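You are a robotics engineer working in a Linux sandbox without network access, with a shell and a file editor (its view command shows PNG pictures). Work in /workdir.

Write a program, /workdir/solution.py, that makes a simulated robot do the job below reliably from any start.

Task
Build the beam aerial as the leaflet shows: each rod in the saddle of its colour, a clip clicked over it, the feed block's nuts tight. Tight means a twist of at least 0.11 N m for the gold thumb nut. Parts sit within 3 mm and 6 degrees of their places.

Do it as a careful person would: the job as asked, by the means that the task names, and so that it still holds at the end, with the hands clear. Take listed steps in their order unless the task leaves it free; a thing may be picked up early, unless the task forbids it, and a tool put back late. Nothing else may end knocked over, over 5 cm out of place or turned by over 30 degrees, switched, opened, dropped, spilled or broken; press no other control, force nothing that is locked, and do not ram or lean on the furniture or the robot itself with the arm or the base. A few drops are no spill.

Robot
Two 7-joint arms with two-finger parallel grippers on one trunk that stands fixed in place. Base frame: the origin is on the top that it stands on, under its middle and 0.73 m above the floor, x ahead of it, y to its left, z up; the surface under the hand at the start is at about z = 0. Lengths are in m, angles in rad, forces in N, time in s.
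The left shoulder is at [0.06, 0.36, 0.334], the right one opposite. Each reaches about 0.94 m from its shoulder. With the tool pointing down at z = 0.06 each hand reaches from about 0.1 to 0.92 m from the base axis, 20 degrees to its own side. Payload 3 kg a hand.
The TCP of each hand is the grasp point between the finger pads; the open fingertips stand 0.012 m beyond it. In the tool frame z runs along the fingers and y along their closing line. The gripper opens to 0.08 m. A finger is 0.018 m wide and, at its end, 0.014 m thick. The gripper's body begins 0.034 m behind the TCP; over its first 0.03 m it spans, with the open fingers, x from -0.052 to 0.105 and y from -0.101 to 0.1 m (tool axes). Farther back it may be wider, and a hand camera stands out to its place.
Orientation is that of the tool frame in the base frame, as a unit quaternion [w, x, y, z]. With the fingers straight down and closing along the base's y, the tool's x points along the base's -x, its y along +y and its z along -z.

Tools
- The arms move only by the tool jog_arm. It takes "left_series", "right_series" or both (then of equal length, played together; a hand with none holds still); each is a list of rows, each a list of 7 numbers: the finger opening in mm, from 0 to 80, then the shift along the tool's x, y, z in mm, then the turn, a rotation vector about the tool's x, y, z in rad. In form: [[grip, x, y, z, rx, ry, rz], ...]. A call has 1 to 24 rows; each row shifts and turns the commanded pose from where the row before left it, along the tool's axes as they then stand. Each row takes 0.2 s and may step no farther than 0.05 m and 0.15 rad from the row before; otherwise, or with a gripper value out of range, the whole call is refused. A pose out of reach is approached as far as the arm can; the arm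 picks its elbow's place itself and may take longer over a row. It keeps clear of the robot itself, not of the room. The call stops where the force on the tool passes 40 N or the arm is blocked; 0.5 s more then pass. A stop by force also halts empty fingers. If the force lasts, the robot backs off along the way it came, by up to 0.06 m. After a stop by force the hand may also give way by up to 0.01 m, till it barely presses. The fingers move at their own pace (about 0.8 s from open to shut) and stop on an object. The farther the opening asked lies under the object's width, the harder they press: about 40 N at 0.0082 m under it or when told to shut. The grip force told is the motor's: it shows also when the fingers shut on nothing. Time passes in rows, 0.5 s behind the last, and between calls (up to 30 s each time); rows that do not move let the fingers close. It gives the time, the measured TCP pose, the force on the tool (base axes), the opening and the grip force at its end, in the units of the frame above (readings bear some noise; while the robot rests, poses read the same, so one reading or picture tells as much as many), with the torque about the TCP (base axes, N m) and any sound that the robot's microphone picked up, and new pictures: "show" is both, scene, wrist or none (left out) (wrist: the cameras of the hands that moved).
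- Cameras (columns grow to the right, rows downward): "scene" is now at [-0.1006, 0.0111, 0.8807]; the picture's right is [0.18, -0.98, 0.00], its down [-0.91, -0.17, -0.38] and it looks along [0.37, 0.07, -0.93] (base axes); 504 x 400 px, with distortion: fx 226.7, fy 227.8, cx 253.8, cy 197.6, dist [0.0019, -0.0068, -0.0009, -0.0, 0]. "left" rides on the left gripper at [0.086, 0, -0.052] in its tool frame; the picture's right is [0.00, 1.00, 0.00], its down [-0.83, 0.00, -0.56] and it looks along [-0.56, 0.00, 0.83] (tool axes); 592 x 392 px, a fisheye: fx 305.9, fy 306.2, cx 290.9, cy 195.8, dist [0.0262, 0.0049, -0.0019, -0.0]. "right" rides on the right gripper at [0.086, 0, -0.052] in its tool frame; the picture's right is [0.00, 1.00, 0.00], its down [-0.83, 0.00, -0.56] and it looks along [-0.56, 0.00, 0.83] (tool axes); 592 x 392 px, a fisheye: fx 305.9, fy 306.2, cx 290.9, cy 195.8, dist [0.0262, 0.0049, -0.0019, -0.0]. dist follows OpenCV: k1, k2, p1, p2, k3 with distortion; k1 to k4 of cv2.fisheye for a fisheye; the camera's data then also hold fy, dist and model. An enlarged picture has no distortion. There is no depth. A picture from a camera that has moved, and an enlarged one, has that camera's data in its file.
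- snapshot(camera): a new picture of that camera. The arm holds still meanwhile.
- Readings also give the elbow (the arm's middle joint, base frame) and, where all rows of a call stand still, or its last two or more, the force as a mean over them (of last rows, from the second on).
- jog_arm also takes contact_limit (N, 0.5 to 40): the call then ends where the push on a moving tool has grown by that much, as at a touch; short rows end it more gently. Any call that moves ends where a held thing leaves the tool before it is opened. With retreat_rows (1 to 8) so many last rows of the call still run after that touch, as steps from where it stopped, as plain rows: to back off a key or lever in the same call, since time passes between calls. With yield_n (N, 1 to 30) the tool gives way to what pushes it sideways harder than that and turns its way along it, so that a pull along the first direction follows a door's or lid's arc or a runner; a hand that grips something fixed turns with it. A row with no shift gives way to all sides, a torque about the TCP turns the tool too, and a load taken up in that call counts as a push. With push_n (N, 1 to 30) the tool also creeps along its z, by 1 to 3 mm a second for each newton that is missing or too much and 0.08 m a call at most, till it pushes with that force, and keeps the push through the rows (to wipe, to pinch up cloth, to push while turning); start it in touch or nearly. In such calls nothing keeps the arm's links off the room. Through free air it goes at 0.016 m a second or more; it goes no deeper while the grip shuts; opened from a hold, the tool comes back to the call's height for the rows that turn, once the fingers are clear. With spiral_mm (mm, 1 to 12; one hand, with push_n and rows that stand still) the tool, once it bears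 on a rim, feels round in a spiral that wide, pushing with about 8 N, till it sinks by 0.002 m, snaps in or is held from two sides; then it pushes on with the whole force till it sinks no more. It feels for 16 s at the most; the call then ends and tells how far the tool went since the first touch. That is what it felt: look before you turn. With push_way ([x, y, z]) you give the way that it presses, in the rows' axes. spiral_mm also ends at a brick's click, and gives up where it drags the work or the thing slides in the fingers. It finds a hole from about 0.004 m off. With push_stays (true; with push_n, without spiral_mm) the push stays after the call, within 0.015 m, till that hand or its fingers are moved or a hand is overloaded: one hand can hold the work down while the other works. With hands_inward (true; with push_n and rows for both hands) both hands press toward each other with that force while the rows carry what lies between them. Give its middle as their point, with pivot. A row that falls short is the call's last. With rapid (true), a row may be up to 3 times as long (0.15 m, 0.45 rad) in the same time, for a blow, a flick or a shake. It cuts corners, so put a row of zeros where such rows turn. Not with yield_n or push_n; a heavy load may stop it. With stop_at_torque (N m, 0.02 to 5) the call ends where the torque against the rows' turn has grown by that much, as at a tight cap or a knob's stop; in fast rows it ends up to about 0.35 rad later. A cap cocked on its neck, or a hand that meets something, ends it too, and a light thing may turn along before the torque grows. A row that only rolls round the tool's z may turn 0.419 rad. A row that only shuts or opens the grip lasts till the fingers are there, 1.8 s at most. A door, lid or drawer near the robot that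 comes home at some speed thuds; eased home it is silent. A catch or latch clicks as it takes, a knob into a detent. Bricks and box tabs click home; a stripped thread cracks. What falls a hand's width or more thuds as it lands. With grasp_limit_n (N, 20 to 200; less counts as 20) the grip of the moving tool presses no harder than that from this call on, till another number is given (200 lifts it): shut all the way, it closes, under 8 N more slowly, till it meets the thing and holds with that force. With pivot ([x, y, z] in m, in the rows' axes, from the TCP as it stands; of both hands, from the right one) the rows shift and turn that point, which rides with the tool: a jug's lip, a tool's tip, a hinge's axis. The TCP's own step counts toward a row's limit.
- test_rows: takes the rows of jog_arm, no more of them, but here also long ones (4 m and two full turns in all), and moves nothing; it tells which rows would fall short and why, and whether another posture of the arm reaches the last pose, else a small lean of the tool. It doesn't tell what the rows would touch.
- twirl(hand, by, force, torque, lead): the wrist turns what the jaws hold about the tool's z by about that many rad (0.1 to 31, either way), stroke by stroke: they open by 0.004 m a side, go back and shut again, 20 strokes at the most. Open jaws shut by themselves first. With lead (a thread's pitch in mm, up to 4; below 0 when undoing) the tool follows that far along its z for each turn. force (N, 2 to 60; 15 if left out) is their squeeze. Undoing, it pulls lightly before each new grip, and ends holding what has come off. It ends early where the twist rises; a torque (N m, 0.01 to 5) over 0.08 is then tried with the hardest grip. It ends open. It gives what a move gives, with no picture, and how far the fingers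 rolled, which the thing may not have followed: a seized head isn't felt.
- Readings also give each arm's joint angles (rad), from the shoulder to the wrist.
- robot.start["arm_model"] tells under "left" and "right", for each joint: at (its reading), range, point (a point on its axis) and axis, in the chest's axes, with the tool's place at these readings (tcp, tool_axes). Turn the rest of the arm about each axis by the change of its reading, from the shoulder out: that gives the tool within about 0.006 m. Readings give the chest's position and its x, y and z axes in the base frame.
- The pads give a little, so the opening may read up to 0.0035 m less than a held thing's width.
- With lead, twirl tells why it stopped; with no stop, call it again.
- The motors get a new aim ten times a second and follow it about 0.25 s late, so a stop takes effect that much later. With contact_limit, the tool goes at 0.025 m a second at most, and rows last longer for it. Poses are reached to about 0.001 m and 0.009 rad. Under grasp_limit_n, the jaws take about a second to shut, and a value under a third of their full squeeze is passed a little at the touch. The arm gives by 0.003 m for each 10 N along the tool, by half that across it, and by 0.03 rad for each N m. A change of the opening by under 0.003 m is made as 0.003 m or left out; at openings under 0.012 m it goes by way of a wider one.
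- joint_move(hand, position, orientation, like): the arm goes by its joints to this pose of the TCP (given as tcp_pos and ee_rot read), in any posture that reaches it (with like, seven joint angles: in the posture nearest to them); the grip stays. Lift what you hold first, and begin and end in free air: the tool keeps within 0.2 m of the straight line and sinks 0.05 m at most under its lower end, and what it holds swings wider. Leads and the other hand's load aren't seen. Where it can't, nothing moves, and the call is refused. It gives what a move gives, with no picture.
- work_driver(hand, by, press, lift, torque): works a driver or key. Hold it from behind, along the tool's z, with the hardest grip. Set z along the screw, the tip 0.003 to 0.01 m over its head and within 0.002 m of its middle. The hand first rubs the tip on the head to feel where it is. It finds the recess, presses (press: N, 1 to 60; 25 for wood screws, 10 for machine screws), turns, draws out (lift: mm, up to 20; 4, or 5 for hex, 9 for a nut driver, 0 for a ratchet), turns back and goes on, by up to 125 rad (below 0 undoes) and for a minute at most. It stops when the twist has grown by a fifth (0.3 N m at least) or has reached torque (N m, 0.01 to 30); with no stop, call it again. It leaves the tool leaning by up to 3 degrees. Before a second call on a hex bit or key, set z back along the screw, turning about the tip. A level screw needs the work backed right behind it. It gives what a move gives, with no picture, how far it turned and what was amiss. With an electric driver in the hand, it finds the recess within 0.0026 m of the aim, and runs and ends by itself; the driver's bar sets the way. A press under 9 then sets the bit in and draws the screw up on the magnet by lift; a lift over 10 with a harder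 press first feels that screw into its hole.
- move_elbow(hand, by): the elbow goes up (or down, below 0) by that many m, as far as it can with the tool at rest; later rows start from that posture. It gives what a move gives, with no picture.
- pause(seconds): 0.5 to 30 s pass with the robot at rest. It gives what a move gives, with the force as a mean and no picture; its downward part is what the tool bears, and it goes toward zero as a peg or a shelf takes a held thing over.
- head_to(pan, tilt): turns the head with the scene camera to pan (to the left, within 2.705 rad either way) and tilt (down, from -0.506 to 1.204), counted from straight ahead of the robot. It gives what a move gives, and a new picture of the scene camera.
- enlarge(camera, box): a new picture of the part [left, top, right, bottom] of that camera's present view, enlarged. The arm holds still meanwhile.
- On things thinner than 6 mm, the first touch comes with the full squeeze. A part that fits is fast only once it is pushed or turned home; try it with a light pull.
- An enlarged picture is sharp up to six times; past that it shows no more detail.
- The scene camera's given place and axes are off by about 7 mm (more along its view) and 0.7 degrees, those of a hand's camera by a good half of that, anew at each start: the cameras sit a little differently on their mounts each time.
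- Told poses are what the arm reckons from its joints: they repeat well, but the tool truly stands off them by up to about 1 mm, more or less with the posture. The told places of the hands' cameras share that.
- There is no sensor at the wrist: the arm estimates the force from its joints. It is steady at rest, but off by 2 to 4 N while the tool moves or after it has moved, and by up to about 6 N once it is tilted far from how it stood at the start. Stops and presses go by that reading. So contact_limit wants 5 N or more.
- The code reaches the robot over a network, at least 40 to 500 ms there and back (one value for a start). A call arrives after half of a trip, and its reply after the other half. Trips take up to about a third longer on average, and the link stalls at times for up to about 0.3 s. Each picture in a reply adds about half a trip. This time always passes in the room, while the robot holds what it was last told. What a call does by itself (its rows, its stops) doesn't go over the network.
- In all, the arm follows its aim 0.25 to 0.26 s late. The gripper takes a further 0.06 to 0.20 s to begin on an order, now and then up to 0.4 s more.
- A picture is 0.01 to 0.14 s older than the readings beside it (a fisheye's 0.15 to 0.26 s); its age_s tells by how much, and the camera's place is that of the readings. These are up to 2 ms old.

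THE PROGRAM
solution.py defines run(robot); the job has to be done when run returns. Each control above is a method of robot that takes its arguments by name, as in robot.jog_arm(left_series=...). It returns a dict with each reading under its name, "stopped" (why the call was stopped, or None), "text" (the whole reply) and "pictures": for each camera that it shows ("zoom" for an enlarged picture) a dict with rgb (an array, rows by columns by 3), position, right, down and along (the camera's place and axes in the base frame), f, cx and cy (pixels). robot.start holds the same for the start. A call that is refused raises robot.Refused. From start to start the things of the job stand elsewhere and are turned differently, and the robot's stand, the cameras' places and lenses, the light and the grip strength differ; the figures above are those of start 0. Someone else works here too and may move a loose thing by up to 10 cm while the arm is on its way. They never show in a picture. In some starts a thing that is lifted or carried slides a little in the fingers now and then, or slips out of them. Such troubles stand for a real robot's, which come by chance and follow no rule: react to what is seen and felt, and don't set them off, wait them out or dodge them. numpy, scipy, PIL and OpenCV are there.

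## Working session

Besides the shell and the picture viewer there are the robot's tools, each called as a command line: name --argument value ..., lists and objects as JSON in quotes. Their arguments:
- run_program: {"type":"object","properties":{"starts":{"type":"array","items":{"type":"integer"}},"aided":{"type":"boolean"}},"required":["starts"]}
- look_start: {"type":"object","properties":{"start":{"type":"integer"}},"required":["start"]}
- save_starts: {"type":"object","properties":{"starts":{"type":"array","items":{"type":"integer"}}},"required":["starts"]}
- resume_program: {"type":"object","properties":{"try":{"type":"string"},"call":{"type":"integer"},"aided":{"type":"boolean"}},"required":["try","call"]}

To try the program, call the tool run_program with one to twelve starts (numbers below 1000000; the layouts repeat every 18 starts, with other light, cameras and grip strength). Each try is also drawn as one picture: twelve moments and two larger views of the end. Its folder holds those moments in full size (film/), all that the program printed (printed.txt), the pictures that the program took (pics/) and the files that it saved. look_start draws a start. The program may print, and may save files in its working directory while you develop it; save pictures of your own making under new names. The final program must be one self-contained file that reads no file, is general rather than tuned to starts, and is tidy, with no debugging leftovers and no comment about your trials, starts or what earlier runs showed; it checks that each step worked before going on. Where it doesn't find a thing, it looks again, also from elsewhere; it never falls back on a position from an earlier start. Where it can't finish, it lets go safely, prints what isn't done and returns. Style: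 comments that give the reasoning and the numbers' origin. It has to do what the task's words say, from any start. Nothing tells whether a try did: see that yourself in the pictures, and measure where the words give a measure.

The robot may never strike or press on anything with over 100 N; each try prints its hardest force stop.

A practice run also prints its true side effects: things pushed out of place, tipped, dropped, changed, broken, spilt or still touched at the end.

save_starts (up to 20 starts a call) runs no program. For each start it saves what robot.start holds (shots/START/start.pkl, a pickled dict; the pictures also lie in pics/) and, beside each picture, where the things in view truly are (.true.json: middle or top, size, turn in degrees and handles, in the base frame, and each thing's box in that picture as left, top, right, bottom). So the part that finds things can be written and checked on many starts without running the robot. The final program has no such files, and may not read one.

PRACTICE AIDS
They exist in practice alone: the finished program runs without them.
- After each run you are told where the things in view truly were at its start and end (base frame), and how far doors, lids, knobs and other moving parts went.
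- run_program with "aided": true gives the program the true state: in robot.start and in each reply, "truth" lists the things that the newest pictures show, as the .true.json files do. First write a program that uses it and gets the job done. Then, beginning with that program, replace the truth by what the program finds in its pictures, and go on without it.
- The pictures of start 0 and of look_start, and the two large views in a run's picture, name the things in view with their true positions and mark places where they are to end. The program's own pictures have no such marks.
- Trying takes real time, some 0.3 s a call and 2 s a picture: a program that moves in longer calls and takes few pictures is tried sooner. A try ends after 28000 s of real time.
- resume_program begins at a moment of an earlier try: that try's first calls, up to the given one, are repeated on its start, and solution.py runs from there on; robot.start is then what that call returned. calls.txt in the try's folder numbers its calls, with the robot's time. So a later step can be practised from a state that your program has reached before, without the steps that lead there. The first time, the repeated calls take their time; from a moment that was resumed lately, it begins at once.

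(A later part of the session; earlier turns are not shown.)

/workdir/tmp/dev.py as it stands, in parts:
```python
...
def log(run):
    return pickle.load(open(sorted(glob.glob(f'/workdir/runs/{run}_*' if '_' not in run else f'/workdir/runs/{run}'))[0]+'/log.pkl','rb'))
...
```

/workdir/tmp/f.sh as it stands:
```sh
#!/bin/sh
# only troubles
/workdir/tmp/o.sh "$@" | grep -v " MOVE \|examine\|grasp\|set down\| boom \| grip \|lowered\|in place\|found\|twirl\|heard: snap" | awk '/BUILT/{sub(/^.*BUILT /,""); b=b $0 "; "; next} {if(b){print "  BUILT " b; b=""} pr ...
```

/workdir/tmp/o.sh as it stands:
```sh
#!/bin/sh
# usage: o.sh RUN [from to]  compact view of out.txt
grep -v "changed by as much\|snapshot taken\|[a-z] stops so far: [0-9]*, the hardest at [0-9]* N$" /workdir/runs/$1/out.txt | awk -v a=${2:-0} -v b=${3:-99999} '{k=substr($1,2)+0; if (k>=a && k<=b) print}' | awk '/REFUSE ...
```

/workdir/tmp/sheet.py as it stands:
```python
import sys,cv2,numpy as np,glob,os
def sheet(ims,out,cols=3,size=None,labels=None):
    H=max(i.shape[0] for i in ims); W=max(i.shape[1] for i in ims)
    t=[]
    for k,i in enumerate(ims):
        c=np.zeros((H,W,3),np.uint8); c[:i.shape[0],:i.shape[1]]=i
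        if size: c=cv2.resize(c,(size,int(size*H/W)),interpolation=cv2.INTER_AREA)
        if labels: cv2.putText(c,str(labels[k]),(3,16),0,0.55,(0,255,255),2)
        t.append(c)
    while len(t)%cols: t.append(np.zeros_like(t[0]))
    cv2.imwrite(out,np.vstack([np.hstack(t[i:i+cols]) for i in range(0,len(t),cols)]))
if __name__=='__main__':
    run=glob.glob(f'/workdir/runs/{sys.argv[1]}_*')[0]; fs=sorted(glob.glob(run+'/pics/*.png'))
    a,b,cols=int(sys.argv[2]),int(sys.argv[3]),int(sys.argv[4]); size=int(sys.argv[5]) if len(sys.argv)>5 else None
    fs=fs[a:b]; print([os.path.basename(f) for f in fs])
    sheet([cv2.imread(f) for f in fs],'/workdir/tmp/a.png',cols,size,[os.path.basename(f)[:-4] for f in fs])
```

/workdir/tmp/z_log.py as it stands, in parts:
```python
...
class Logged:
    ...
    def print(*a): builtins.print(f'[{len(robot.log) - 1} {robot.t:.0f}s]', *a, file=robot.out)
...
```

run_program --starts '[3,4,5,6,8,9]'

```text
start 3: the program ran to its end; ended at 1318 s after 504 calls; force stops 0; side effects: none; picture: runs/019_start3/film.png
truly, at the start (base frame, m): red aerial rod middle [0.268, -0.103, 0.007], turned 13.0 degrees; orange aerial rod middle [0.394, -0.511, 0.007], turned -91.0 degrees; yellow aerial rod middle [0.246, -0.624, 0.007], turned 16.0 degrees; green aerial rod middle [0.473, 0.323, 0.007], turned -169.0 degrees; blue aerial rod middle [0.265, -0.246, 0.007], turned 92.0 degrees; purple aerial rod middle [0.526, 0.164, 0.007], turned 175.0 degrees; black feed block middle [0.425, -0.056, 0.007], turned 5.0 degrees; white saddle clip middle [0.347, -0.077, 0.008], turned 30.0 degrees; white saddle clip middle [0.31, 0.109, 0.008], turned 156.0 degrees; white saddle clip middle [0.112, -0.09, 0.008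], turned 152.0 degrees; white saddle clip middle [0.416, 0.089, 0.008], turned -153.0 degrees; white saddle clip middle [0.273, 0.046, 0.008], turned 133.0 degrees; white saddle clip middle [0.323, -0.153, 0.008], turned 90.0 degrees; gold thumb nut middle [0.396, -0.459, 0.007], turned 16.0 degrees; gold thumb nut middle [0.225, -0.3, 0.007], turned 106.0 degrees; masking tape middle [0.68, 0.32, 0.013], turned -90.0 degrees
truly, at the end (base frame, m): red aerial rod middle [0.38, 0.035, 0.061], turned 89.0 degrees; orange aerial rod middle [0.38, -0.124, 0.061], turned -90.0 degrees; yellow aerial rod middle [0.38, -0.192, 0.061], turned 90.0 degrees; green aerial rod middle [0.381, -0.259, 0.061], turned 90.0 degrees; blue aerial rod middle [0.38, -0.326, 0.061], turned 90.0 degrees; purple aerial rod middle [0.38, -0.393, 0.061], turned 90.0 degrees; black feed block middle [0.38, -0.045, 0.059], turned -90.0 degrees; white saddle clip middle [0.38, -0.259, 0.062], turned 90.0 degrees; white saddle clip middle [0.38, -0.125, 0.062], turned 90.0 degrees; white saddle clip middle [0.38, -0.326, 0.062], turned 90.0 degrees; white saddle clip middle [0.38, 0.035, 0.062], turned -90.0 degrees; white saddle clip middle [0.38, -0.393, 0.062], turned 90.0 degrees; white saddle clip middle [0.38, -0.192, 0.062], turned -90.0 degrees; gold thumb nut middle [0.38, -0.067, 0.072], turned 167.0 degrees

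start 4: the program ran to its end; ended at 1133 s after 490 calls; force stops 0; side effects: none; picture: runs/019_start4/film.png
truly, at the start (base frame, m): red aerial rod middle [0.37, 0.4, 0.007], turned -71.0 degrees; orange aerial rod middle [0.116, -0.134, 0.007], turned -6.0 degrees; yellow aerial rod middle [0.208, -0.194, 0.007], turned 151.0 degrees; green aerial rod middle [0.179, 0.187, 0.007], turned -80.0 degrees; blue aerial rod middle [0.276, -0.338, 0.007], turned -62.0 degrees; purple aerial rod middle [0.306, 0.223, 0.007], turned -27.0 degrees; black feed block middle [0.439, -0.058, 0.007], turned 166.0 degrees; white saddle clip middle [0.513, 0.075, 0.008], turned -85.0 degrees; white saddle clip middle [0.226, -0.025, 0.008], turned 146.0 degrees; white saddle clip middle [0.396, 0.312, 0.008], turned 115.0 degrees; white saddle clip middle [0.344, 0.074, 0.008], turned 28.0 degrees; white saddle clip middle [0.236, 0.036, 0.008], turned 132.0 degrees; white saddle clip middle [0.367, -0.253, 0.008], turned -177.0 degrees; gold thumb nut middle [0.312, -0.035, 0.007], turned -111.0 degrees; gold thumb nut middle [0.287, -0.165, 0.007], turned 8.0 degrees; aerial leaflet middle [0.677, 0.02, 0.133], turned -90.0 degrees
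truly, at the end (base frame, m): red aerial rod middle [0.38, 0.235, 0.061], turned -90.0 degrees; orange aerial rod middle [0.38, 0.075, 0.061], turned 90.0 degrees; yellow aerial rod middle [0.38, 0.008, 0.061], turned 90.0 degrees; green aerial rod middle [0.38, -0.059, 0.061], turned -90.0 degrees; blue aerial rod middle [0.38, -0.126, 0.061], turned -89.0 degrees; purple aerial rod middle [0.38, -0.193, 0.061], turned -90.0 degrees; black feed block middle [0.38, 0.156, 0.059], turned -90.0 degrees; white saddle clip middle [0.38, 0.075, 0.062], turned -90.0 degrees; white saddle clip middle [0.38, -0.059, 0.062], turned -90.0 degrees; white saddle clip middle [0.38, -0.193, 0.062], turned 90.0 degrees; white saddle clip middle [0.38, 0.235, 0.062], turned -90.0 degrees; white saddle clip middle [0.38, 0.008, 0.062], turned -90.0 degrees; white saddle clip middle [0.38, -0.126, 0.062], turned -90.0 degrees; gold thumb nut middle [0.38, 0.177, 0.072], turned -136.0 degrees

start 5: the program ran to its end; ended at 1309 s after 494 calls; force stops 0; side effects: none; picture: runs/019_start5/film.png
truly, at the start (base frame, m): red aerial rod middle [0.496, 0.278, 0.007], turned -148.0 degrees; orange aerial rod middle [0.452, -0.437, 0.007], turned -62.0 degrees; yellow aerial rod middle [0.381, -0.566, 0.007], turned -121.0 degrees; green aerial rod middle [0.329, 0.302, 0.007], turned 45.0 degrees; purple aerial rod middle [0.292, 0.093, 0.007], turned 167.0 degrees; black feed block middle [0.438, -0.069, 0.007], turned -2.0 degrees; white saddle clip middle [0.138, 0.058, 0.008], turned -74.0 degrees; white saddle clip middle [0.121, -0.129, 0.008], turned 134.0 degrees; white saddle clip middle [0.253, -0.323, 0.008], turned 70.0 degrees; white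 saddle clip middle [0.535, -0.075, 0.008], turned 139.0 degrees; white saddle clip middle [0.449, -0.221, 0.008], turned 0.0 degrees; white saddle clip middle [0.288, -0.263, 0.008], turned -120.0 degrees; gold thumb nut middle [0.319, -0.057, 0.007], turned 6.0 degrees; aerial leaflet middle [0.677, -0.08, 0.133], turned -90.0 degrees; masking tape middle [0.68, 0.42, 0.013], turned -90.0 degrees; tape measure middle [0.69, -0.56, 0.033], turned -120.0 degrees
truly, at the end (base frame, m): red aerial rod middle [0.38, 0.135, 0.061], turned -90.0 degrees; orange aerial rod middle [0.38, -0.025, 0.061], turned -90.0 degrees; yellow aerial rod middle [0.38, -0.092, 0.061], turned -90.0 degrees; green aerial rod middle [0.38, -0.158, 0.061], turned 90.0 degrees; blue aerial rod middle [0.381, -0.226, 0.061], turned 90.0 degrees; purple aerial rod middle [0.38, -0.293, 0.061], turned 90.0 degrees; black feed block middle [0.379, 0.055, 0.059], turned -90.0 degrees; white saddle clip middle [0.38, -0.293, 0.062], turned 90.0 degrees; white saddle clip middle [0.38, -0.226, 0.062], turned 90.0 degrees; white saddle clip middle [0.38, -0.092, 0.062], turned -90.0 degrees; white saddle clip middle [0.38, -0.025, 0.062], turned -90.0 degrees; white saddle clip middle [0.38, -0.159, 0.062], turned -90.0 degrees; white saddle clip middle [0.38, 0.135, 0.062], turned -90.0 degrees; gold thumb nut middle [0.38, 0.033, 0.072], turned 11.0 degrees

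start 6: the program ran to its end; ended at 1452 s after 573 calls; force stops 0; side effects: none; picture: runs/019_start6/film.png
truly, at the start (base frame, m): red aerial rod middle [0.412, 0.315, 0.007], turned 76.0 degrees; orange aerial rod middle [0.403, -0.483, 0.007], turned 81.0 degrees; yellow aerial rod middle [0.373, -0.29, 0.007], turned -31.0 degrees; green aerial rod middle [0.487, 0.252, 0.007], turned -84.0 degrees; blue aerial rod middle [0.271, -0.057, 0.007], turned 88.0 degrees; purple aerial rod middle [0.098, 0.097, 0.007], turned -71.0 degrees; black feed block middle [0.36, 0.041, 0.007], turned -121.0 degrees; white saddle clip middle [0.132, 0.252, 0.008], turned -36.0 degrees; white saddle clip middle [0.231, 0.22, 0.008], turned -18.0 degrees; white saddle clip middle [0.301, 0.246, 0.008], turned 166.0 degrees; white saddle clip middle [0.193, -0.224, 0.008], turned -123.0 degrees; white saddle clip middle [0.126, 0.022, 0.008], turned -109.0 degrees; white saddle clip middle [0.169, -0.097, 0.008], turned -174.0 degrees; gold thumb nut middle [0.386, -0.098, 0.007], turned 168.0 degrees; gold thumb nut middle [0.435, -0.139, 0.007], turned -9.0 degrees; aerial leaflet middle [0.586, -0.04, 0.133], turned -87.0 degrees
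truly, at the end (base frame, m): red aerial rod middle [0.33, 0.185, 0.061], turned 90.0 degrees; orange aerial rod middle [0.33, 0.025, 0.061], turned 90.0 degrees; yellow aerial rod middle [0.33, -0.042, 0.061], turned 90.0 degrees; green aerial rod middle [0.33, -0.109, 0.061], turned -90.0 degrees; blue aerial rod middle [0.33, -0.176, 0.061], turned -90.0 degrees; purple aerial rod middle [0.33, -0.243, 0.061], turned -90.0 degrees; black feed block middle [0.33, 0.104, 0.059], turned -90.0 degrees; white saddle clip middle [0.33, -0.176, 0.062], turned 90.0 degrees; white saddle clip middle [0.33, -0.042, 0.062], turned 90.0 degrees; white saddle clip middle [0.33, -0.109, 0.062], turned 90.0 degrees; white saddle clip middle [0.33, 0.185, 0.062], turned -90.0 degrees; white saddle clip middle [0.33, 0.025, 0.062], turned 90.0 degrees; white saddle clip middle [0.33, -0.243, 0.062], turned -90.0 degrees; gold thumb nut middle [0.33, 0.127, 0.072], turned 143.0 degrees; gold thumb nut middle [0.33, 0.083, 0.072], turned -4.0 degrees

start 8: the program ran to its end; ended at 1491 s after 597 calls; force stops 0; side effects: none; picture: runs/019_start8/film.png
truly, at the start (base frame, m): red aerial rod middle [0.534, 0.202, 0.007], turned 27.0 degrees; orange aerial rod middle [0.223, -0.511, 0.007], turned 138.0 degrees; yellow aerial rod middle [0.455, -0.2, 0.007], turned -19.0 degrees; green aerial rod middle [0.321, 0.17, 0.007], turned 80.0 degrees; blue aerial rod middle [0.328, -0.395, 0.007], turned 7.0 degrees; purple aerial rod middle [0.2, -0.059, 0.007], turned -29.0 degrees; black feed block middle [0.473, 0.042, 0.007], turned -111.0 degrees; white saddle clip middle [0.299, 0.09, 0.008], turned 68.0 degrees; white saddle clip middle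 [0.077, -0.234, 0.008], turned -66.0 degrees; white saddle clip middle [0.189, 0.058, 0.008], turned -55.0 degrees; white saddle clip middle [0.229, -0.174, 0.008], turned 4.0 degrees; white saddle clip middle [0.148, -0.268, 0.008], turned -6.0 degrees; white saddle clip middle [0.345, -0.119, 0.008], turned -135.0 degrees; gold thumb nut middle [0.666, -0.388, 0.007], turned 83.0 degrees; gold thumb nut middle [0.505, -0.355, 0.007], turned 67.0 degrees; aerial leaflet middle [0.677, -0.13, 0.133], turned -90.0 degrees
truly, at the end (base frame, m): red aerial rod middle [0.38, 0.085, 0.061], turned 90.0 degrees; orange aerial rod middle [0.38, -0.075, 0.061], turned 90.0 degrees; yellow aerial rod middle [0.38, -0.142, 0.061], turned 90.0 degrees; green aerial rod middle [0.38, -0.208, 0.061], turned 90.0 degrees; blue aerial rod middle [0.381, -0.276, 0.061], turned 90.0 degrees; purple aerial rod middle [0.38, -0.343, 0.061], turned -90.0 degrees; black feed block middle [0.381, 0.005, 0.059], turned -90.0 degrees; white saddle clip middle [0.38, 0.085, 0.062], turned 90.0 degrees; white saddle clip middle [0.38, -0.209, 0.062], turned -90.0 degrees; white saddle clip middle [0.38, -0.343, 0.062], turned -90.0 degrees; white saddle clip middle [0.38, -0.142, 0.062], turned 90.0 degrees; white saddle clip middle [0.38, -0.276, 0.062], turned -90.0 degrees; white saddle clip middle [0.38, -0.075, 0.062], turned 90.0 degrees; gold thumb nut middle [0.38, -0.017, 0.072], turned 122.0 degrees

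start 9: the program ran to its end; ended at 1312 s after 511 calls; force stops 1, the hardest at 40 N; side effects: none; picture: runs/019_start9/film.png
truly, at the start (base frame, m): red aerial rod middle [0.267, 0.2, 0.007], turned -14.0 degrees; orange aerial rod middle [0.3, -0.425, 0.007], turned 22.0 degrees; yellow aerial rod middle [0.398, -0.405, 0.007], turned -1.0 degrees; green aerial rod middle [0.492, 0.228, 0.007], turned 99.0 degrees; blue aerial rod middle [0.314, 0.011, 0.007], turned -112.0 degrees; purple aerial rod middle [0.342, 0.407, 0.007], turned 100.0 degrees; black feed block middle [0.469, -0.211, 0.007], turned 48.0 degrees; white saddle clip middle [0.404, 0.282, 0.008], turned 140.0 degrees; white saddle clip middle [0.302, -0.095, 0.008], turned -14.0 degrees; white saddle clip middle [0.46, 0.097, 0.008], turned -89.0 degrees; white saddle clip middle [0.18, 0.16, 0.008], turned -116.0 degrees; white saddle clip middle [0.513, 0.097, 0.008], turned -111.0 degrees; white saddle clip middle [0.174, 0.015, 0.008], turned 178.0 degrees; gold thumb nut middle [0.351, -0.093, 0.007], turned -138.0 degrees; gold thumb nut middle [0.215, -0.202, 0.007], turned 82.0 degrees; aerial leaflet middle [0.667, -0.022, 0.133], turned -90.0 degrees
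truly, at the end (base frame, m): red aerial rod middle [0.38, 0.235, 0.061], turned 90.0 degrees; orange aerial rod middle [0.38, 0.075, 0.061], turned 90.0 degrees; yellow aerial rod middle [0.38, 0.008, 0.061], turned 90.0 degrees; green aerial rod middle [0.38, -0.059, 0.061], turned 90.0 degrees; blue aerial rod middle [0.38, -0.126, 0.061], turned -90.0 degrees; purple aerial rod middle [0.38, -0.193, 0.061], turned 90.0 degrees; black feed block middle [0.38, 0.156, 0.059], turned -90.0 degrees; white saddle clip middle [0.38, 0.235, 0.062], turned -90.0 degrees; white saddle clip middle [0.38, 0.075, 0.062], turned 90.0 degrees; white saddle clip middle [0.38, 0.008, 0.062], turned 90.0 degrees; white saddle clip middle [0.38, -0.193, 0.062], turned -90.0 degrees; white saddle clip middle [0.38, -0.059, 0.062], turned -90.0 degrees; white saddle clip middle [0.38, -0.126, 0.062], turned 90.0 degrees; gold thumb nut middle [0.38, 0.133, 0.072], turned 169.0 degrees
```

```bash
cd /workdir; for s in 3 4 5 6 8 9; do echo "== $s"; tmp/f.sh 019_start$s | grep -v doubt; done; ls runs/019_start3; cat runs/019_start3/printed.txt | head
```

```text
== 3
  BUILT feed block; thumb nut 1; thumb nut 2; 
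[164 688s] . jog_arm the left tool went since the first touch: [-0.000, -0.000, -0.002] | stopped in row 8 (left hand): it sank and bears again, or is held from two sides
[165 689s] spiral 0.9
  BUILT red rod; orange rod; yellow rod; green rod; blue rod; purple rod; clip on the red rod; clip on the orange rod; clip on the yellow rod; clip on the green rod; clip
[504 1318s] The aerial is built.
== 4
  BUILT feed block; thumb nut 1; thumb nut 2; red rod; orange rod; yellow rod; green rod; blue rod; purple rod; clip on the red rod; clip on the orange rod; clip on the y
[490 1133s] The aerial is built.
== 5
  BUILT feed block; thumb nut 1; 
[144 499s] thumb nut 2: the jaws didn't shut on the part as they should
[145 499s] thumb nut 2: the nut part isn't where it was seen
  BUILT thumb nut 2; red rod; orange rod; yellow rod; green rod; blue rod; purple rod; clip on the red rod; clip on the orange rod; clip on the yellow rod; clip on the gr
 (1 refusals)
  BUILT clip on the blue rod; clip on the purple rod; 
[494 1309s] The aerial is built.
== 6
  BUILT feed block; thumb nut 1; thumb nut 2; red rod; orange rod; 
[157 670s] . joint_move stopped (left hand): the held thing left the tool; 
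[157 670s] yellow rod: the part slipped out of the fingers
  BUILT yellow rod; green rod; blue rod; purple rod; clip on the red rod; 
[297 927s] . joint_move heard: thud | stopped (left hand): the held thing left the tool; 
[297 927s] clip on the orange rod: the part slipped out of the fingers
[320 969s] clip on the orange rod: the jaws didn't shut on the part as they should
[321 969s] clip on the orange rod: the clip part isn't where it was seen
 (1 refusals)
  BUILT clip on the orange rod; clip on the yellow rod; clip on the green rod; 
[470 1255s] clip on the blue rod: the hand didn't get down to the part
[477 1266s] clip on the blue rod: the hand didn't get down to the part
  BUILT clip on the blue rod; clip on the purple rod; 
[573 1452s] The aerial is built.
== 8
  BUILT feed block; thumb nut 1; thumb nut 2; red rod; 
 (3 refusals)
  BUILT orange rod; 
[186 712s] yellow rod: the jaws didn't shut on the part as they should
[187 712s] yellow rod: the yellow part isn't where it was seen
  BUILT yellow rod; green rod; blue rod; purple rod; clip on the red rod; clip on the orange rod; clip on the yellow rod; 
[408 1118s] clip on the green rod: the hand didn't get down to the part
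[415 1130s] clip on the green rod: the hand didn't get down to the part
  BUILT clip on the green rod; 
[475 1254s] clip on the blue rod: the hand didn't get down to the part
[482 1268s] clip on the blue rod: the hand didn't get down to the part
 (1 refusals)
  BUILT clip on the blue rod; clip on the purple rod; 
[597 1491s] The aerial is built.
== 9
 (1 refusals)
[57 139s] feed block: the jaws didn't shut on the part as they should
[58 139s] feed block: the clip part isn't where it was seen
[94 218s] . jog_arm stops so far: 1, the hardest at 40 N | stopped in row 3 (right hand): the force on the tool passed its limit at 40 N (the readings are from after the 
  BUILT feed block; thumb nut 1; thumb nut 2; 
[188 703s] . jog_arm the left tool went since the first touch: [-0.000, -0.000, -0.003] | stops so far: 1, the hardest at 40 N | stopped in row 8 (left hand): it sank and
[189 704s] spiral 1.4
  BUILT red rod; 
 (1 refusals)
  BUILT orange rod; yellow rod; green rod; blue rod; purple rod; clip on the red rod; 
 (3 refusals)
  BUILT clip on the orange rod; clip on the yellow rod; clip on the green rod; clip on the blue rod; clip on the purple rod; 
[511 1312s] The aerial is built.
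calls.txt
film
film.png
log.pkl
out.txt
pics
printed.txt
solution.py
```

View /workdir/runs/019_start3/film.png

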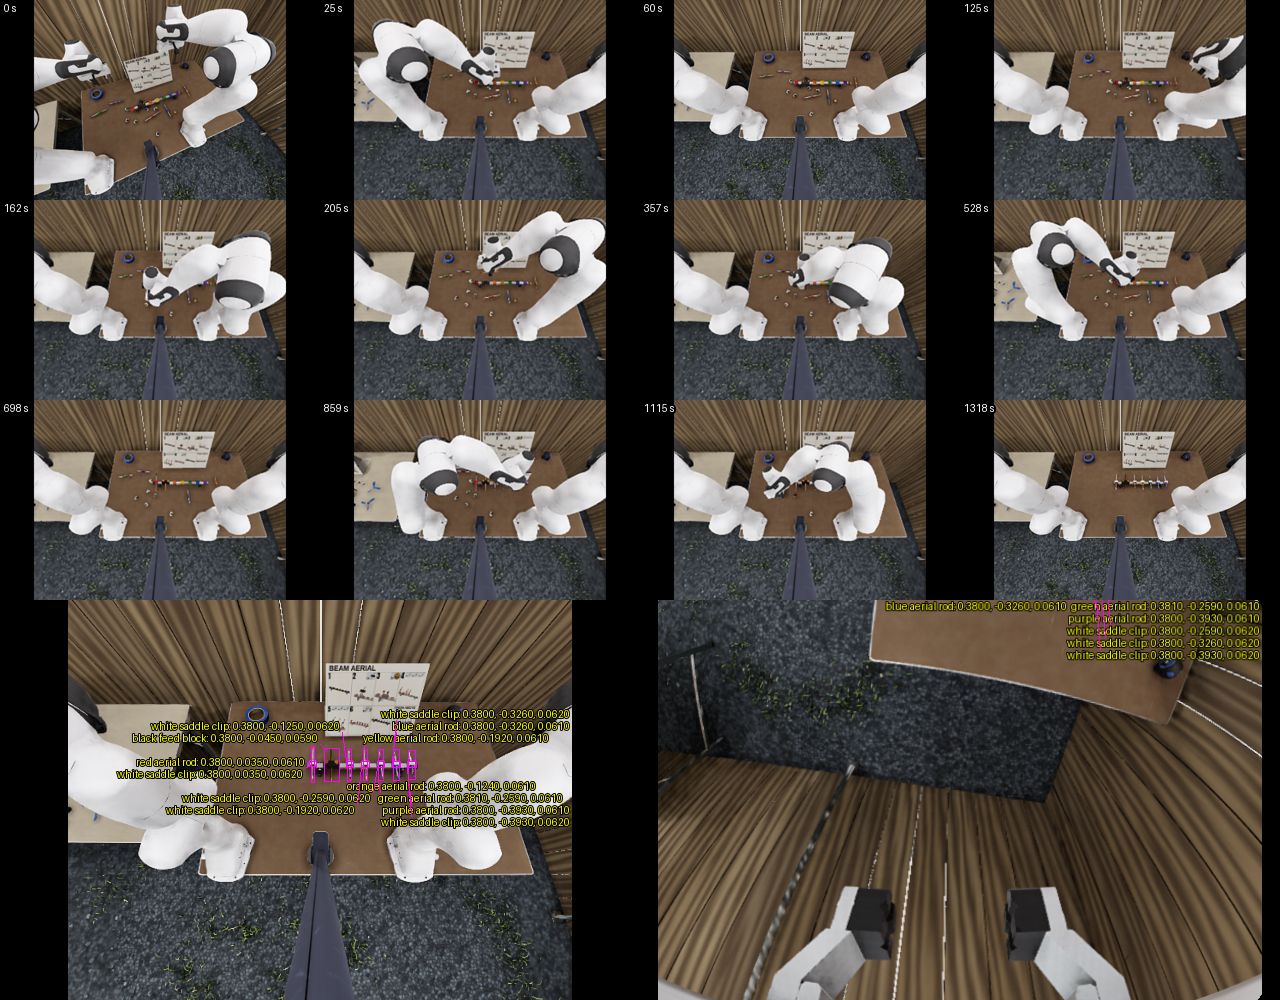

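```bash
cd /workdir; tmp/o.sh 019_start9 86 104; echo; tmp/o.sh 019_start9 172 195; echo; tmp/o.sh 019_start3 150 170
```

```text
[86 202s] examine block right 0.66 (([-0.792, 0.491, 0. ]), ([0., 0., 1.]))
[86 202s] MOVE block right [ 0.489 -0.311 0.007 ] -0.19 [ 0.468 -0.209 0.007 ] [-0.172 -0.193 -0.965]
[90 209s] grasp block 0.027 0.028 [-0.324 0.076 0.050]
[94 218s] . jog_arm stops so far: 1, the hardest at 40 N | stopped in row 3 (right hand): the force on the tool passed its limit at 40 N (the readings are from after the stop); 
[94 218s] set down [ 0.454 -0.354 0.250]
[96 222s] MOVE block right seat -0.1 [ 0.489 -0.311 0.007 ] [ 0. 0. -1.]
[98 225s] examine block right 0.67 (([-0.377, 1.258, 0. ]), ([0., 0., 1.]))
[98 225s] MOVE block right seat -0.2 [ 0.489 -0.309 0.007 ] [ 0. 0. -1.]
[102 232s] grasp block 0.027 0.028 [0.010 0.305 0.05 ]

[172 673s] MOVE red left seat 0.49 [0.489 0.349 0.006] [-0.234 0.06 -0.970]
[174 675s] examine red left 0.76 (([-0.452, 1.851, 0. ]), ([0., 0., 1.]))
[174 675s] MOVE red left seat 0.16 [0.488 0.350 0.006] [-0.234 0.059 -0.970]
[178 682s] grasp red 0.013 0.014 [ 0.521 -0.245 0.037]
[182 688s] boom 0.55 [ 0.608 -0.806 0.014] -0.088
[182 688s] grip 0.83 [ 0.222 1.033 -0.925] [ 0.046 -1.107 -0.095 ] | slid 0.84 [ 0.954 1.050 -1.365] [ 0.016 -0.096 -0.084]
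[183 692s] lowered red 4.2 [ 0.570 -0.415]
[186 694s] boom 0.56 [ 0.692 -0.624 -0.000] -0.086
[186 694s] grip 0.86 [ 0.343 0.314 -0.285 ] [ 0.003 0.044 -0.044] | slid 0.84 [ 0.510 0.342 -1.688] [-0.035 0.643 -0.043]
[187 697s] lowered red 4.6 [-0.06 -0.181]
[188 703s] . jog_arm the left tool went since the first touch: [-0.000, -0.000, -0.003] | stops so far: 1, the hardest at 40 N | stopped in row 8 (left hand): it sank and bears again, or is 
[189 704s] spiral 1.4
[192 707s] boom 0.56 [ 0.612 -0.384 -0.111] -0.085
[192 707s] in place red [0.81, 0.82] [-0.472 -0.443 -0.022] 1.8
[192 707s] BUILT red rod
[192 707s] MOVE orange right seat 2.98 [ 0.300 -0.423 0.006] [ 0.089 -0.224 -0.970]
[195 720s] examine orange right 0.69 (([-0.052, -1.004, 0. ]), ([0., 0., 1.]))
[195 720s] MOVE orange right seat 1.99 [ 0.300 -0.424 0.006] [ 0.089 -0.224 -0.970]

[150 659s] examine red left 0.59 (([-0.413 , -0.680, 0. ]), ([0., 0., 1.]))
[150 659s] MOVE red left seat -0.15 [ 0.221 -0.153 0.006] [ 0. 0. -1.]
[154 666s] grasp red 0.013 0.014 [-0.242 -0.111 -0.3 ]
[158 673s] boom 0.54 [ 0.542 -0.663 0.222] -0.060
[158 673s] grip 0.85 [-0.907 -0.641 -0.981] [0.035 1.295 0.047] | slid 0.84 [ 1.062 -0.653 -1.730] [ 0.009 -0.749 0.057]
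[159 676s] lowered red 3.5 [ 0.218 -0.391 ]
[162 678s] boom 0.56 [ 0.553 -0.716 0.242] -0.068
[162 678s] grip 0.86 [ 0.194 -0.271 -0.195] [ 0.069 0.010 -0.037] | slid 0.87 [ 0.415 -0.272 -0.322] [ 0.016 -0.469 -0.035]
[163 681s] lowered red 3.6 [0.110 0.202]
[164 688s] . jog_arm the left tool went since the first touch: [-0.000, -0.000, -0.002] | stopped in row 8 (left hand): it sank and bears again, or is held from two sides; 
[165 689s] spiral 0.9
[168 691s] boom 0.57 [ 0.740 -0.801 0.164] -0.067
[168 691s] in place red [0.85, 0.86] [ 0.419 -0.233 0.138] 1.9
[168 691s] BUILT red rod
[168 691s] MOVE orange right [ 0.433 -0.571 0.006] 0.71 [ 0.396 -0.512 0.006] [ 0.001 0.087 -0.996]
```

```bash
cd /workdir; tmp/o.sh 019_start6 460 500; echo; tmp/o.sh 019_start8 398 430; echo;  tmp/o.sh 019_start8 466 492; cat tmp/showlog.py
```

```text
[463 1241s] boom 0.69 [0.138 0.577 0.068] 0.022
[463 1241s] in place clip [0.85, 0.85] [0.007 0.155 0.146] 0.5
[463 1241s] BUILT clip on the green rod
[463 1241s] MOVE clip right [ 0.498 -0.422 0.008 ] 0.97 [0.131 0.252 0.008 ] [-0.170 0.195 -0.965]
[466 1246s] examine clip right 0.64 (([ 0.250, -0.677, 0. ]), ([0., 1., 0.]))
[466 1246s] MOVE clip right [ 0.498 -0.422 0.008 ] 0.49 [0.132 0.251 0.008 ] [-0.171 0.193 -0.965]
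[470 1255s] clip on the blue rod: the hand didn't get down to the part
[471 1255s] doubt clip 0.36 [0.132 0.251 0.008 ]
[472 1255s] found clip 0.61 [0.131 0.251 0.008 ] [0. 1. 0.]
[472 1255s] MOVE clip right [ 0.498 -0.422 0.008 ] 0.49 [0.131 0.251 0.008 ] [-0.172 0.192 -0.965]
[473 1255s] examine clip right 0.66 (([ 0.004, -0.061, 0. ]), ([0., 1., 0.]))
[473 1255s] MOVE clip right [ 0.498 -0.422 0.008 ] 0.49 [0.131 0.251 0.008 ] [-0.171 0.193 -0.965]
[477 1266s] clip on the blue rod: the hand didn't get down to the part
[478 1266s] doubt clip 0.32 [0.129 0.247 0.008 ]
[479 1266s] found clip 0.67 [0.131 0.251 0.008 ] [0. 1. 0.]
[479 1266s] MOVE clip right [ 0.498 -0.422 0.008 ] 0.95 [0.131 0.251 0.008 ] [-0.311 0.351 -0.882]
[481 1272s] examine clip right 0.35 (([ 0.003, -0.322, 0. ]), ([0., 1., 0.]))
[481 1272s] MOVE clip right [ 0.498 -0.422 0.008 ] 0.9 [0.131 0.251 0.008 ] [-0.310 0.351 -0.882]
[485 1281s] grasp clip 0.019 0.020 [-0.034 -0.258 0.244]
[490 1294s] set down [-0.335 -0.205 0.144]
[492 1296s] MOVE clip right [ 0.498 -0.422 0.010] 0.72 [ 0.498 -0.422 0.008 ] [ 0.374 0.330 -0.866 ]
[495 1302s] examine clip right 0.65 (([-3.058, 1.069, 0. ]), ([0., 1., 0.]))
[495 1302s] MOVE clip right [ 0.498 -0.422 0.010] 0.2 [ 0.495 -0.421 0.008 ] [ 0.379 0.325 -0.866 ]
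[499 1309s] grasp clip 0.026 0.027 [ 0.135 -0.548 0.2 ]

[400 1104s] boom 0.71 [ 0.376 -0.101 -0.025 ] -0.014
[400 1104s] in place clip [0.84, 0.84] [-0.017 0.017 0.034] 0.9
[400 1104s] BUILT clip on the yellow rod
[400 1104s] MOVE clip left [ 0.190 -0.102 0.008 ] 0.47 [ 0.149 -0.267 0.008 ] [-0.038 -0.467 -0.882]
[404 1110s] examine clip left 0.68 (([-0.547, -0.569, 0. ]), ([0., 1., 0.]))
[404 1110s] MOVE clip left [ 0.190 -0.102 0.008 ] 0.05 [ 0.149 -0.268 0.008 ] [-0.047 -0.467 -0.882]
[408 1118s] clip on the green rod: the hand didn't get down to the part
[409 1118s] found clip 0.63 [ 0.149 -0.267 0.008 ] [0. 1. 0.]
[409 1118s] doubt clip 0.37 [ 0.08 -0.231 0.010]
[410 1118s] found clip 0.5 [ 0.077 -0.233 0.008 ] [0. 1. 0.]
[410 1118s] MOVE clip left [ 0.190 -0.102 0.008 ] 0.05 [ 0.149 -0.267 0.008 ] [-0.044 -0.467 -0.882]
[411 1118s] examine clip left 0.68 (([ 0.056, -0.201 , 0. ]), ([0., 1., 0.]))
[411 1118s] MOVE clip left [ 0.190 -0.102 0.008 ] 0.05 [ 0.149 -0.267 0.008 ] [-0.045 -0.467 -0.882]
[415 1130s] clip on the green rod: the hand didn't get down to the part
[416 1130s] found clip 0.63 [ 0.149 -0.267 0.008 ] [0. 1. 0.]
[416 1130s] found clip 0.38 [ 0.080 -0.231 0.010] [0. 0. 1.]
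[416 1130s] MOVE clip left [ 0.160 -0.132 0.010] 1.57 [ 0.080 -0.231 0.010] [-0.101 -0.281 -0.954 ]
[419 1139s] examine clip left 0.45 (([-2.302, -2.796, -2.35 ]), ([0., 1., 0.]))
[419 1139s] MOVE clip left [ 0.160 -0.132 0.008 ] 1.88 [ 0.077 -0.234 0.008 ] [ 0.017 -0.475 -0.879]
[422 1147s] examine clip left 0.47 (([0.046, 0.752, 0. ]), ([0., 1., 0.]))
[422 1147s] MOVE clip left [ 0.160 -0.132 0.008 ] 1.81 [ 0.077 -0.233 0.008 ] [ 0.016 -0.475 -0.879]
[426 1158s] grasp clip 0.019 0.020 [ 0.071 0.593 -0.260]

[467 1235s] boom 0.68 [ 0.372 -0.392 0.127] -0.017
[467 1235s] in place clip [0.8, 0.85] [-0.009 0.077 0.145] 0.9
[467 1235s] BUILT clip on the green rod
[467 1235s] MOVE clip left [0.550 0.228 0.008 ] 0.84 [ 0.149 -0.267 0.008 ] [-0.139 -0.448 -0.882]
[471 1243s] examine clip left 0.57 (([ 0.353, -0.259, 0. ]), ([0., 1., 0.]))
[471 1243s] MOVE clip left [0.550 0.228 0.008 ] 0.38 [ 0.149 -0.267 0.008 ] [-0.139 -0.448 -0.882]
[475 1254s] clip on the blue rod: the hand didn't get down to the part
[476 1254s] found clip 0.41 [ 0.149 -0.264 0.010] [0. 0. 1.]
[476 1254s] MOVE clip left [ 0.160 -0.132 0.010] 0.37 [ 0.149 -0.264 0.010] [-0.131 -0.450 -0.882]
[478 1257s] examine clip left 0.52 (([-0.448, -3.092, -2.35 ]), ([0., 1., 0.]))
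[478 1257s] MOVE clip left [0.520 0.228 0.008 ] 0.39 [ 0.149 -0.267 0.008 ] [-0.141 -0.447 -0.882]
[482 1268s] clip on the blue rod: the hand didn't get down to the part
[483 1268s] found clip 0.59 [ 0.149 -0.267 0.008 ] [0. 1. 0.]
[483 1268s] MOVE clip left [ 0.190 -0.102 0.008 ] 1.27 [ 0.149 -0.267 0.008 ] [-0.230 -0.409 -0.882]
[485 1274s] examine clip left 0.57 (([ 0.485, -0.178, 0. ]), ([0., 1., 0.]))
[485 1274s] MOVE clip left [ 0.190 -0.102 0.008 ] 1.22 [ 0.149 -0.267 0.008 ] [-0.232 -0.408 -0.882]
[489 1286s] grasp clip 0.031 0.027 [0.257 0.343 1.244]
import sys; sys.path.insert(0,'/workdir/tmp')
from dev import *
L=log(sys.argv[1]); a,b=(int(sys.argv[2]),int(sys.argv[3])) if len(sys.argv)>3 else (0,10**6)
np.set_printoptions(precision=3)
for k,(name,kw,r) in enumerate(L):
    if not a<=k<=b: continue
    if name=='joint_move':
        h=kw['hand']; print(k,h,np.array(kw['position']),np.round(kw['like'],2),r if isinstance(r,str) else (np.round(r[h+'_joint angles'],2),r['stopped']))
    elif name=='start': print([np.round(r[h+'_joint angles'],2) for h in('left','right')],[r[h+'_tcp_pos'] for h in('left','right')])
    elif name=='jog_arm' and not isinstance(r,str):
        h='left' if 'left_series' in kw else 'right'; rows=np.array(kw[h+'_series'])
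        print(k,h,'jog',len(rows),rows[-1,0].round(1),rows[:,1:].sum(0).round(2),{a:b for a,b in kw.items() if 'series' not in a},'->',r[h+'_tcp_pos'],'w',r[h+'_gripper_width'],'F',r[h+'_force'],np.round(r[h+'_joint angles'],2),(r['stopped'] or '')[:40])
    elif name not in('enlarge','snapshot'): print(k,name,kw)
```

```bash
cd /workdir; python3 tmp/showlog.py 019_start9 91 95; python3 tmp/showlog.py 019_start9 180 189; python3 tmp/showlog.py 019_start6 467 470; python3 tmp/showlog.py 019_start8 405 408;python3 tmp/showlog.py 019_start8 472 475; python3 tmp/showlog.py 019_start8 486 492;  python3 - <<'E'
import sys; sys.path.insert(0,'/workdir/tmp')
from dev import *
for run,k in (('019_start6',469),('019_start8',407),('019_start8',474),('019_start9',94)):
    print(log(run)[k][2]['text'][-420:].replace('\n',' | ')); print()
E
```

```text
91 right jog 6 0.0 [ -29.76    0.   -111.08    0.      0.      0.  ] {} -> [0.4852, -0.1909, 0.1312] w 0.0276 F [0.4, 2.2, 0.8] [ 0.28  0.19  0.13  2.37 -0.18  0.83 -3.44] 
92 right [ 0.484 -0.336  0.132] [-0.97  0.06  1.    2.66  0.5   0.44 -1.8 ] (array([-0.91,  0.06,  0.93,  2.66,  0.5 ,  0.44, -1.8 ]), None)
93 right jog 5 0.0 [23.93 -0.06 88.88 -0.    0.    0.  ] {} -> [0.4848, -0.3359, 0.04] w 0.0276 F [-0.1, 0.3, 0.1] [-0.67  0.41  0.62  2.63  0.16  0.14 -1.62] 
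94 right jog 3 0.0 [ 6.73  0.   25.11  0.    0.    0.  ] {'contact_limit': 6} -> [0.4849, -0.3364, 0.017] w 0.0276 F [-0.1, 0.4, 1.0] [-0.61  0.49  0.55  2.61  0.13  0.08 -1.61] stopped in row 3 (right hand): the force
95 right jog 1 38.0 [0. 0. 0. 0. 0. 0.] {} -> [0.4849, -0.3364, 0.0168] w 0.0377 F [0.2, 0.5, 1.4] [-0.61  0.49  0.55  2.61  0.13  0.08 -1.61] 
180 left [0.38  0.237 0.136] [ 0.26 -0.1   0.08  2.75  0.13  0.73  0.23] (array([ 0.22, -0.1 ,  0.13,  2.75,  0.14,  0.73,  0.23]), None)
181 left jog 4 0.0 [-11.82  -0.26  39.21   0.    -0.     0.  ] {'contact_limit': 8} -> [0.3815, 0.2374, 0.0946] w 0.013 F [-0.4, -1.0, 2.8] [0.21 0.04 0.13 2.75 0.13 0.59 0.22] 
183 left jog 10 0.0 [-7.54 -2.22 23.77 -0.    0.02  0.  ] {'contact_limit': 6} -> [0.3832, 0.2347, 0.0779] w 0.013 F [-2.7, -0.7, 3.8] [0.21 0.11 0.13 2.72 0.15 0.57 0.21] stopped in row 9 (left hand): the force 
184 left jog 2 0.0 [  4.14  -0.1  -15.26   0.     0.     0.  ] {} -> [0.3826, 0.235, 0.0936] w 0.013 F [-0.1, 0.1, 0.0] [0.21 0.05 0.13 2.73 0.15 0.62 0.21] 
185 left jog 1 0.0 [ 1.14  1.22  0.32 -0.   -0.    0.  ] {'contact_limit': 8} -> [0.3817, 0.2358, 0.0936] w 0.013 F [-0.2, -0.7, 0.1] [0.21 0.05 0.13 2.73 0.14 0.62 0.22] 
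187 left jog 9 0.0 [-7.52 -0.76 23.11 -0.   -0.    0.  ] {'contact_limit': 6} -> [0.3829, 0.2348, 0.0779] w 0.013 F [0.9, 0.8, 1.7] [0.21 0.11 0.13 2.72 0.13 0.57 0.22] stopped in row 8 (left hand): the force 
188 left jog 8 0.0 [0. 0. 0. 0. 0. 0.] {'push_n': 10, 'push_way': [-0.2617567639222796, -0.000662310623682507, 0.9651336476807623], 'spiral_mm': 3} -> [0.3822, 0.2344, 0.0747] w 0.013 F [-1.2, -0.8, 3.1] [0.22 0.12 0.13 2.72 0.12 0.55 0.24] stopped in row 8 (left hand): it sank an
189 left jog 1 0.0 [ 0.63  0.02 -2.42  0.    0.    0.  ] {} -> [0.382, 0.2342, 0.0765] w 0.013 F [-0.9, -2.1, 0.5] [0.22 0.11 0.13 2.73 0.12 0.56 0.24] 
467 right jog 1 35.4 [0. 0. 0. 0. 0. 0.] {} -> [0.1459, 0.2391, 0.1293] w 0.0365 F [1.8, -0.2, -0.1] [ 1.16  0.42  0.25  2.13  0.24  0.45 -1.12] 
468 right jog 5 35.4 [23.44  0.08 84.98 -0.   -0.   -0.01] {} -> [0.1464, 0.2385, 0.0407] w 0.0365 F [0.8, 2.2, -0.6] [ 1.16  0.63  0.26  2.09  0.22  0.29 -1.15] 
469 right jog 3 35.4 [ 0.  0. 25.  0.  0.  0.] {'contact_limit': 8} -> [0.1433, 0.2419, 0.027] w 0.0365 F [2.0, 0.9, 0.6] [ 1.17  0.67  0.25  2.07  0.22  0.27 -1.15] 
470 right jog 6 35.4 [-22.48  -0.18 -99.63   0.     0.    -0.  ] {} -> [0.1458, 0.2382, 0.1292] w 0.0365 F [2.1, 2.5, -2.0] [ 1.16  0.42  0.26  2.14  0.24  0.44 -1.12] 
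405 left jog 1 37.0 [0. 0. 0. 0. 0. 0.] {} -> [0.1505, -0.2536, 0.1298] w 0.0364 F [-0.7, -0.2, 0.0] [ 1.03  0.47  0.35  2.26 -0.18 -0.02 -0.16] 
406 left jog 5 37.0 [41.84 -0.25 79.99  0.01  0.    0.02] {} -> [0.15, -0.2543, 0.0396] w 0.0364 F [-2.1, 0.7, 0.7] [ 1.14  0.7   0.22  2.18 -0.2  -0.18 -0.18] 
407 left jog 3 37.0 [ 0.  0. 25.  0. -0. -0.] {'contact_limit': 8} -> [0.1504, -0.2605, 0.0274] w 0.0364 F [-0.7, -0.7, -0.2] [ 1.16  0.74  0.21  2.14 -0.2  -0.18 -0.18] 
408 left jog 6 37.0 [-42.38  -0.57 -93.72   0.    -0.     0.  ] {} -> [0.1497, -0.2536, 0.1298] w 0.0364 F [-1.4, 1.2, -0.7] [ 1.01  0.47  0.37  2.26 -0.2  -0.02 -0.17] 
472 left jog 1 41.8 [0. 0. 0. 0. 0. 0.] {} -> [0.1532, -0.2538, 0.13] w 0.0415 F [-2.3, 0.8, -1.1] [ 0.78  0.53  0.6   2.24 -0.12  0.05 -0.5 ] 
473 left jog 5 41.8 [42.25  0.41 79.77  0.    0.    0.  ] {} -> [0.1532, -0.2527, 0.0399] w 0.0415 F [-1.8, 0.7, 0.9] [ 0.92  0.74  0.43  2.17 -0.17 -0.1  -0.51] 
474 left jog 3 41.8 [ 0.  0. 25.  0. -0. -0.] {'contact_limit': 8} -> [0.1508, -0.2622, 0.0228] w 0.0415 F [-1.9, -0.1, -0.3] [ 0.96  0.79  0.4   2.12 -0.16 -0.11 -0.51] 
475 left jog 6 41.8 [-42.37   0.15 -98.95  -0.     0.     0.  ] {} -> [0.1534, -0.253, 0.1307] w 0.0415 F [-1.7, -1.4, -0.8] [ 0.79  0.52  0.58  2.24 -0.14  0.05 -0.48] 
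486 left jog 1 46.6 [0. 0. 0. 0. 0. 0.] {} -> [0.156, -0.2548, 0.1297] w 0.0465 F [-3.0, -0.1, -0.1] [ 0.74  0.54  0.66  2.2   0.16  0.16 -0.97] 
487 left jog 5 46.6 [42.43  0.58 79.64  0.    0.    0.  ] {} -> [0.1564, -0.2547, 0.0398] w 0.0465 F [-0.8, 0.3, 1.4] [ 0.82  0.76  0.56  2.13  0.1   0.01 -1.  ] 
488 left jog 3 46.6 [ 0.  0. 25.  0.  0.  0.] {'contact_limit': 8} -> [0.1513, -0.2647, 0.0188] w 0.0465 F [-2.6, -0.2, 0.5] [ 0.87  0.83  0.52  2.08  0.09 -0.   -1.  ] 
489 left jog 1 0.0 [0. 0. 0. 0. 0. 0.] {} -> [0.1511, -0.2648, 0.019] w 0.0316 F [-2.5, -0.3, 0.5] [ 0.87  0.83  0.52  2.08  0.09 -0.   -1.  ] 
490 left jog 6 0.0 [ -53.99    0.   -101.54    0.      0.      0.  ] {} -> [0.1513, -0.2642, 0.1335] w 0.0316 F [-2.4, 0.4, -1.7] [ 0.77  0.54  0.64  2.17  0.17  0.18 -0.97] 
491 left [ 0.303 -0.11   0.159] [ 0.88  0.32  0.26  2.09 -0.25  1.01 -2.75] (array([ 0.84,  0.33,  0.3 ,  2.09, -0.26,  1.01, -2.73]), None)
492 left [ 0.189 -0.105  0.133] [ 1.07  0.34  0.34  2.16 -0.46  1.11 -3.52] (array([ 1.03,  0.35,  0.38,  2.16, -0.48,  1.11, -3.5 ]), None)
0.674, 0.251, 2.066, 0.215, 0.272, -1.148] | right_elbow: [0.1431, -0.113, 0.5308] | right hand out of reach, approached as far as the arm can: row 3 (row 3: the arm would meet the robot's body; short by 0.008 m and 0.0 rad) | right joints allow a turn about the tool's z of: [0.175, 0.0] | chest position: [0.0001, -0.0001, 0.3341] | chest axes: [[1.0, 0.0, 0.0], [0.0, 1.0, 0.0], [0.0, 0.0, 1.0]] | head pan, tilt: [-0.002, 1.201]

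t_force: [-0.7, 0.1, -0.7] | right_moment: [-0.01, -0.17, 0.17] | right_gripper_width: 0.0231 | right_gripper_force: 0.0 | right_joint angles: [-1.286, -0.183, -0.086, 1.216, -0.016, 2.108, 0.016] | right_elbow: [0.06, -0.384, 0.6601] | left joints allow a turn about the tool's z of: [0.0, 0.0] | chest position: [0.0001, -0.0001, 0.3338] | chest axes: [[1.0, 0.0, 0.0], [0.0, 1.0, 0.0], [0.0, 0.0, 1.0]] | head pan, tilt: [0.002, 1.199]

rce: [0.6, 0.3, 0.2] | right_moment: [-0.01, 0.0, 0.21] | right_gripper_width: 0.0231 | right_gripper_force: 0.2 | right_joint angles: [-1.285, -0.183, -0.087, 1.216, -0.016, 2.108, 0.017] | right_elbow: [0.0602, -0.3841, 0.6599] | left joints allow a turn about the tool's z of: [1.047, -0.175] | chest position: [0.0001, -0.0001, 0.3338] | chest axes: [[1.0, 0.0, 0.0], [0.0, 1.0, 0.0], [0.0, 0.0, 1.0]] | head pan, tilt: [0.002, 1.199]

579, -0.4449, 0.5801] | right joints allow a turn about the tool's z of: [4.363, -2.967] | chest position: [-0.0001, -0.0001, 0.3339] | chest axes: [[1.0, 0.0, 0.0], [0.0, 1.0, 0.0], [0.0, 0.0, 1.0]] | head pan, tilt: [0.0, 1.199] | stops so far: 1, the hardest at 40 N | stopped in row 3 (right hand): the force on the tool passed its limit at 40 N (the readings are from after the stop); the commanded pose is now the measured one
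```

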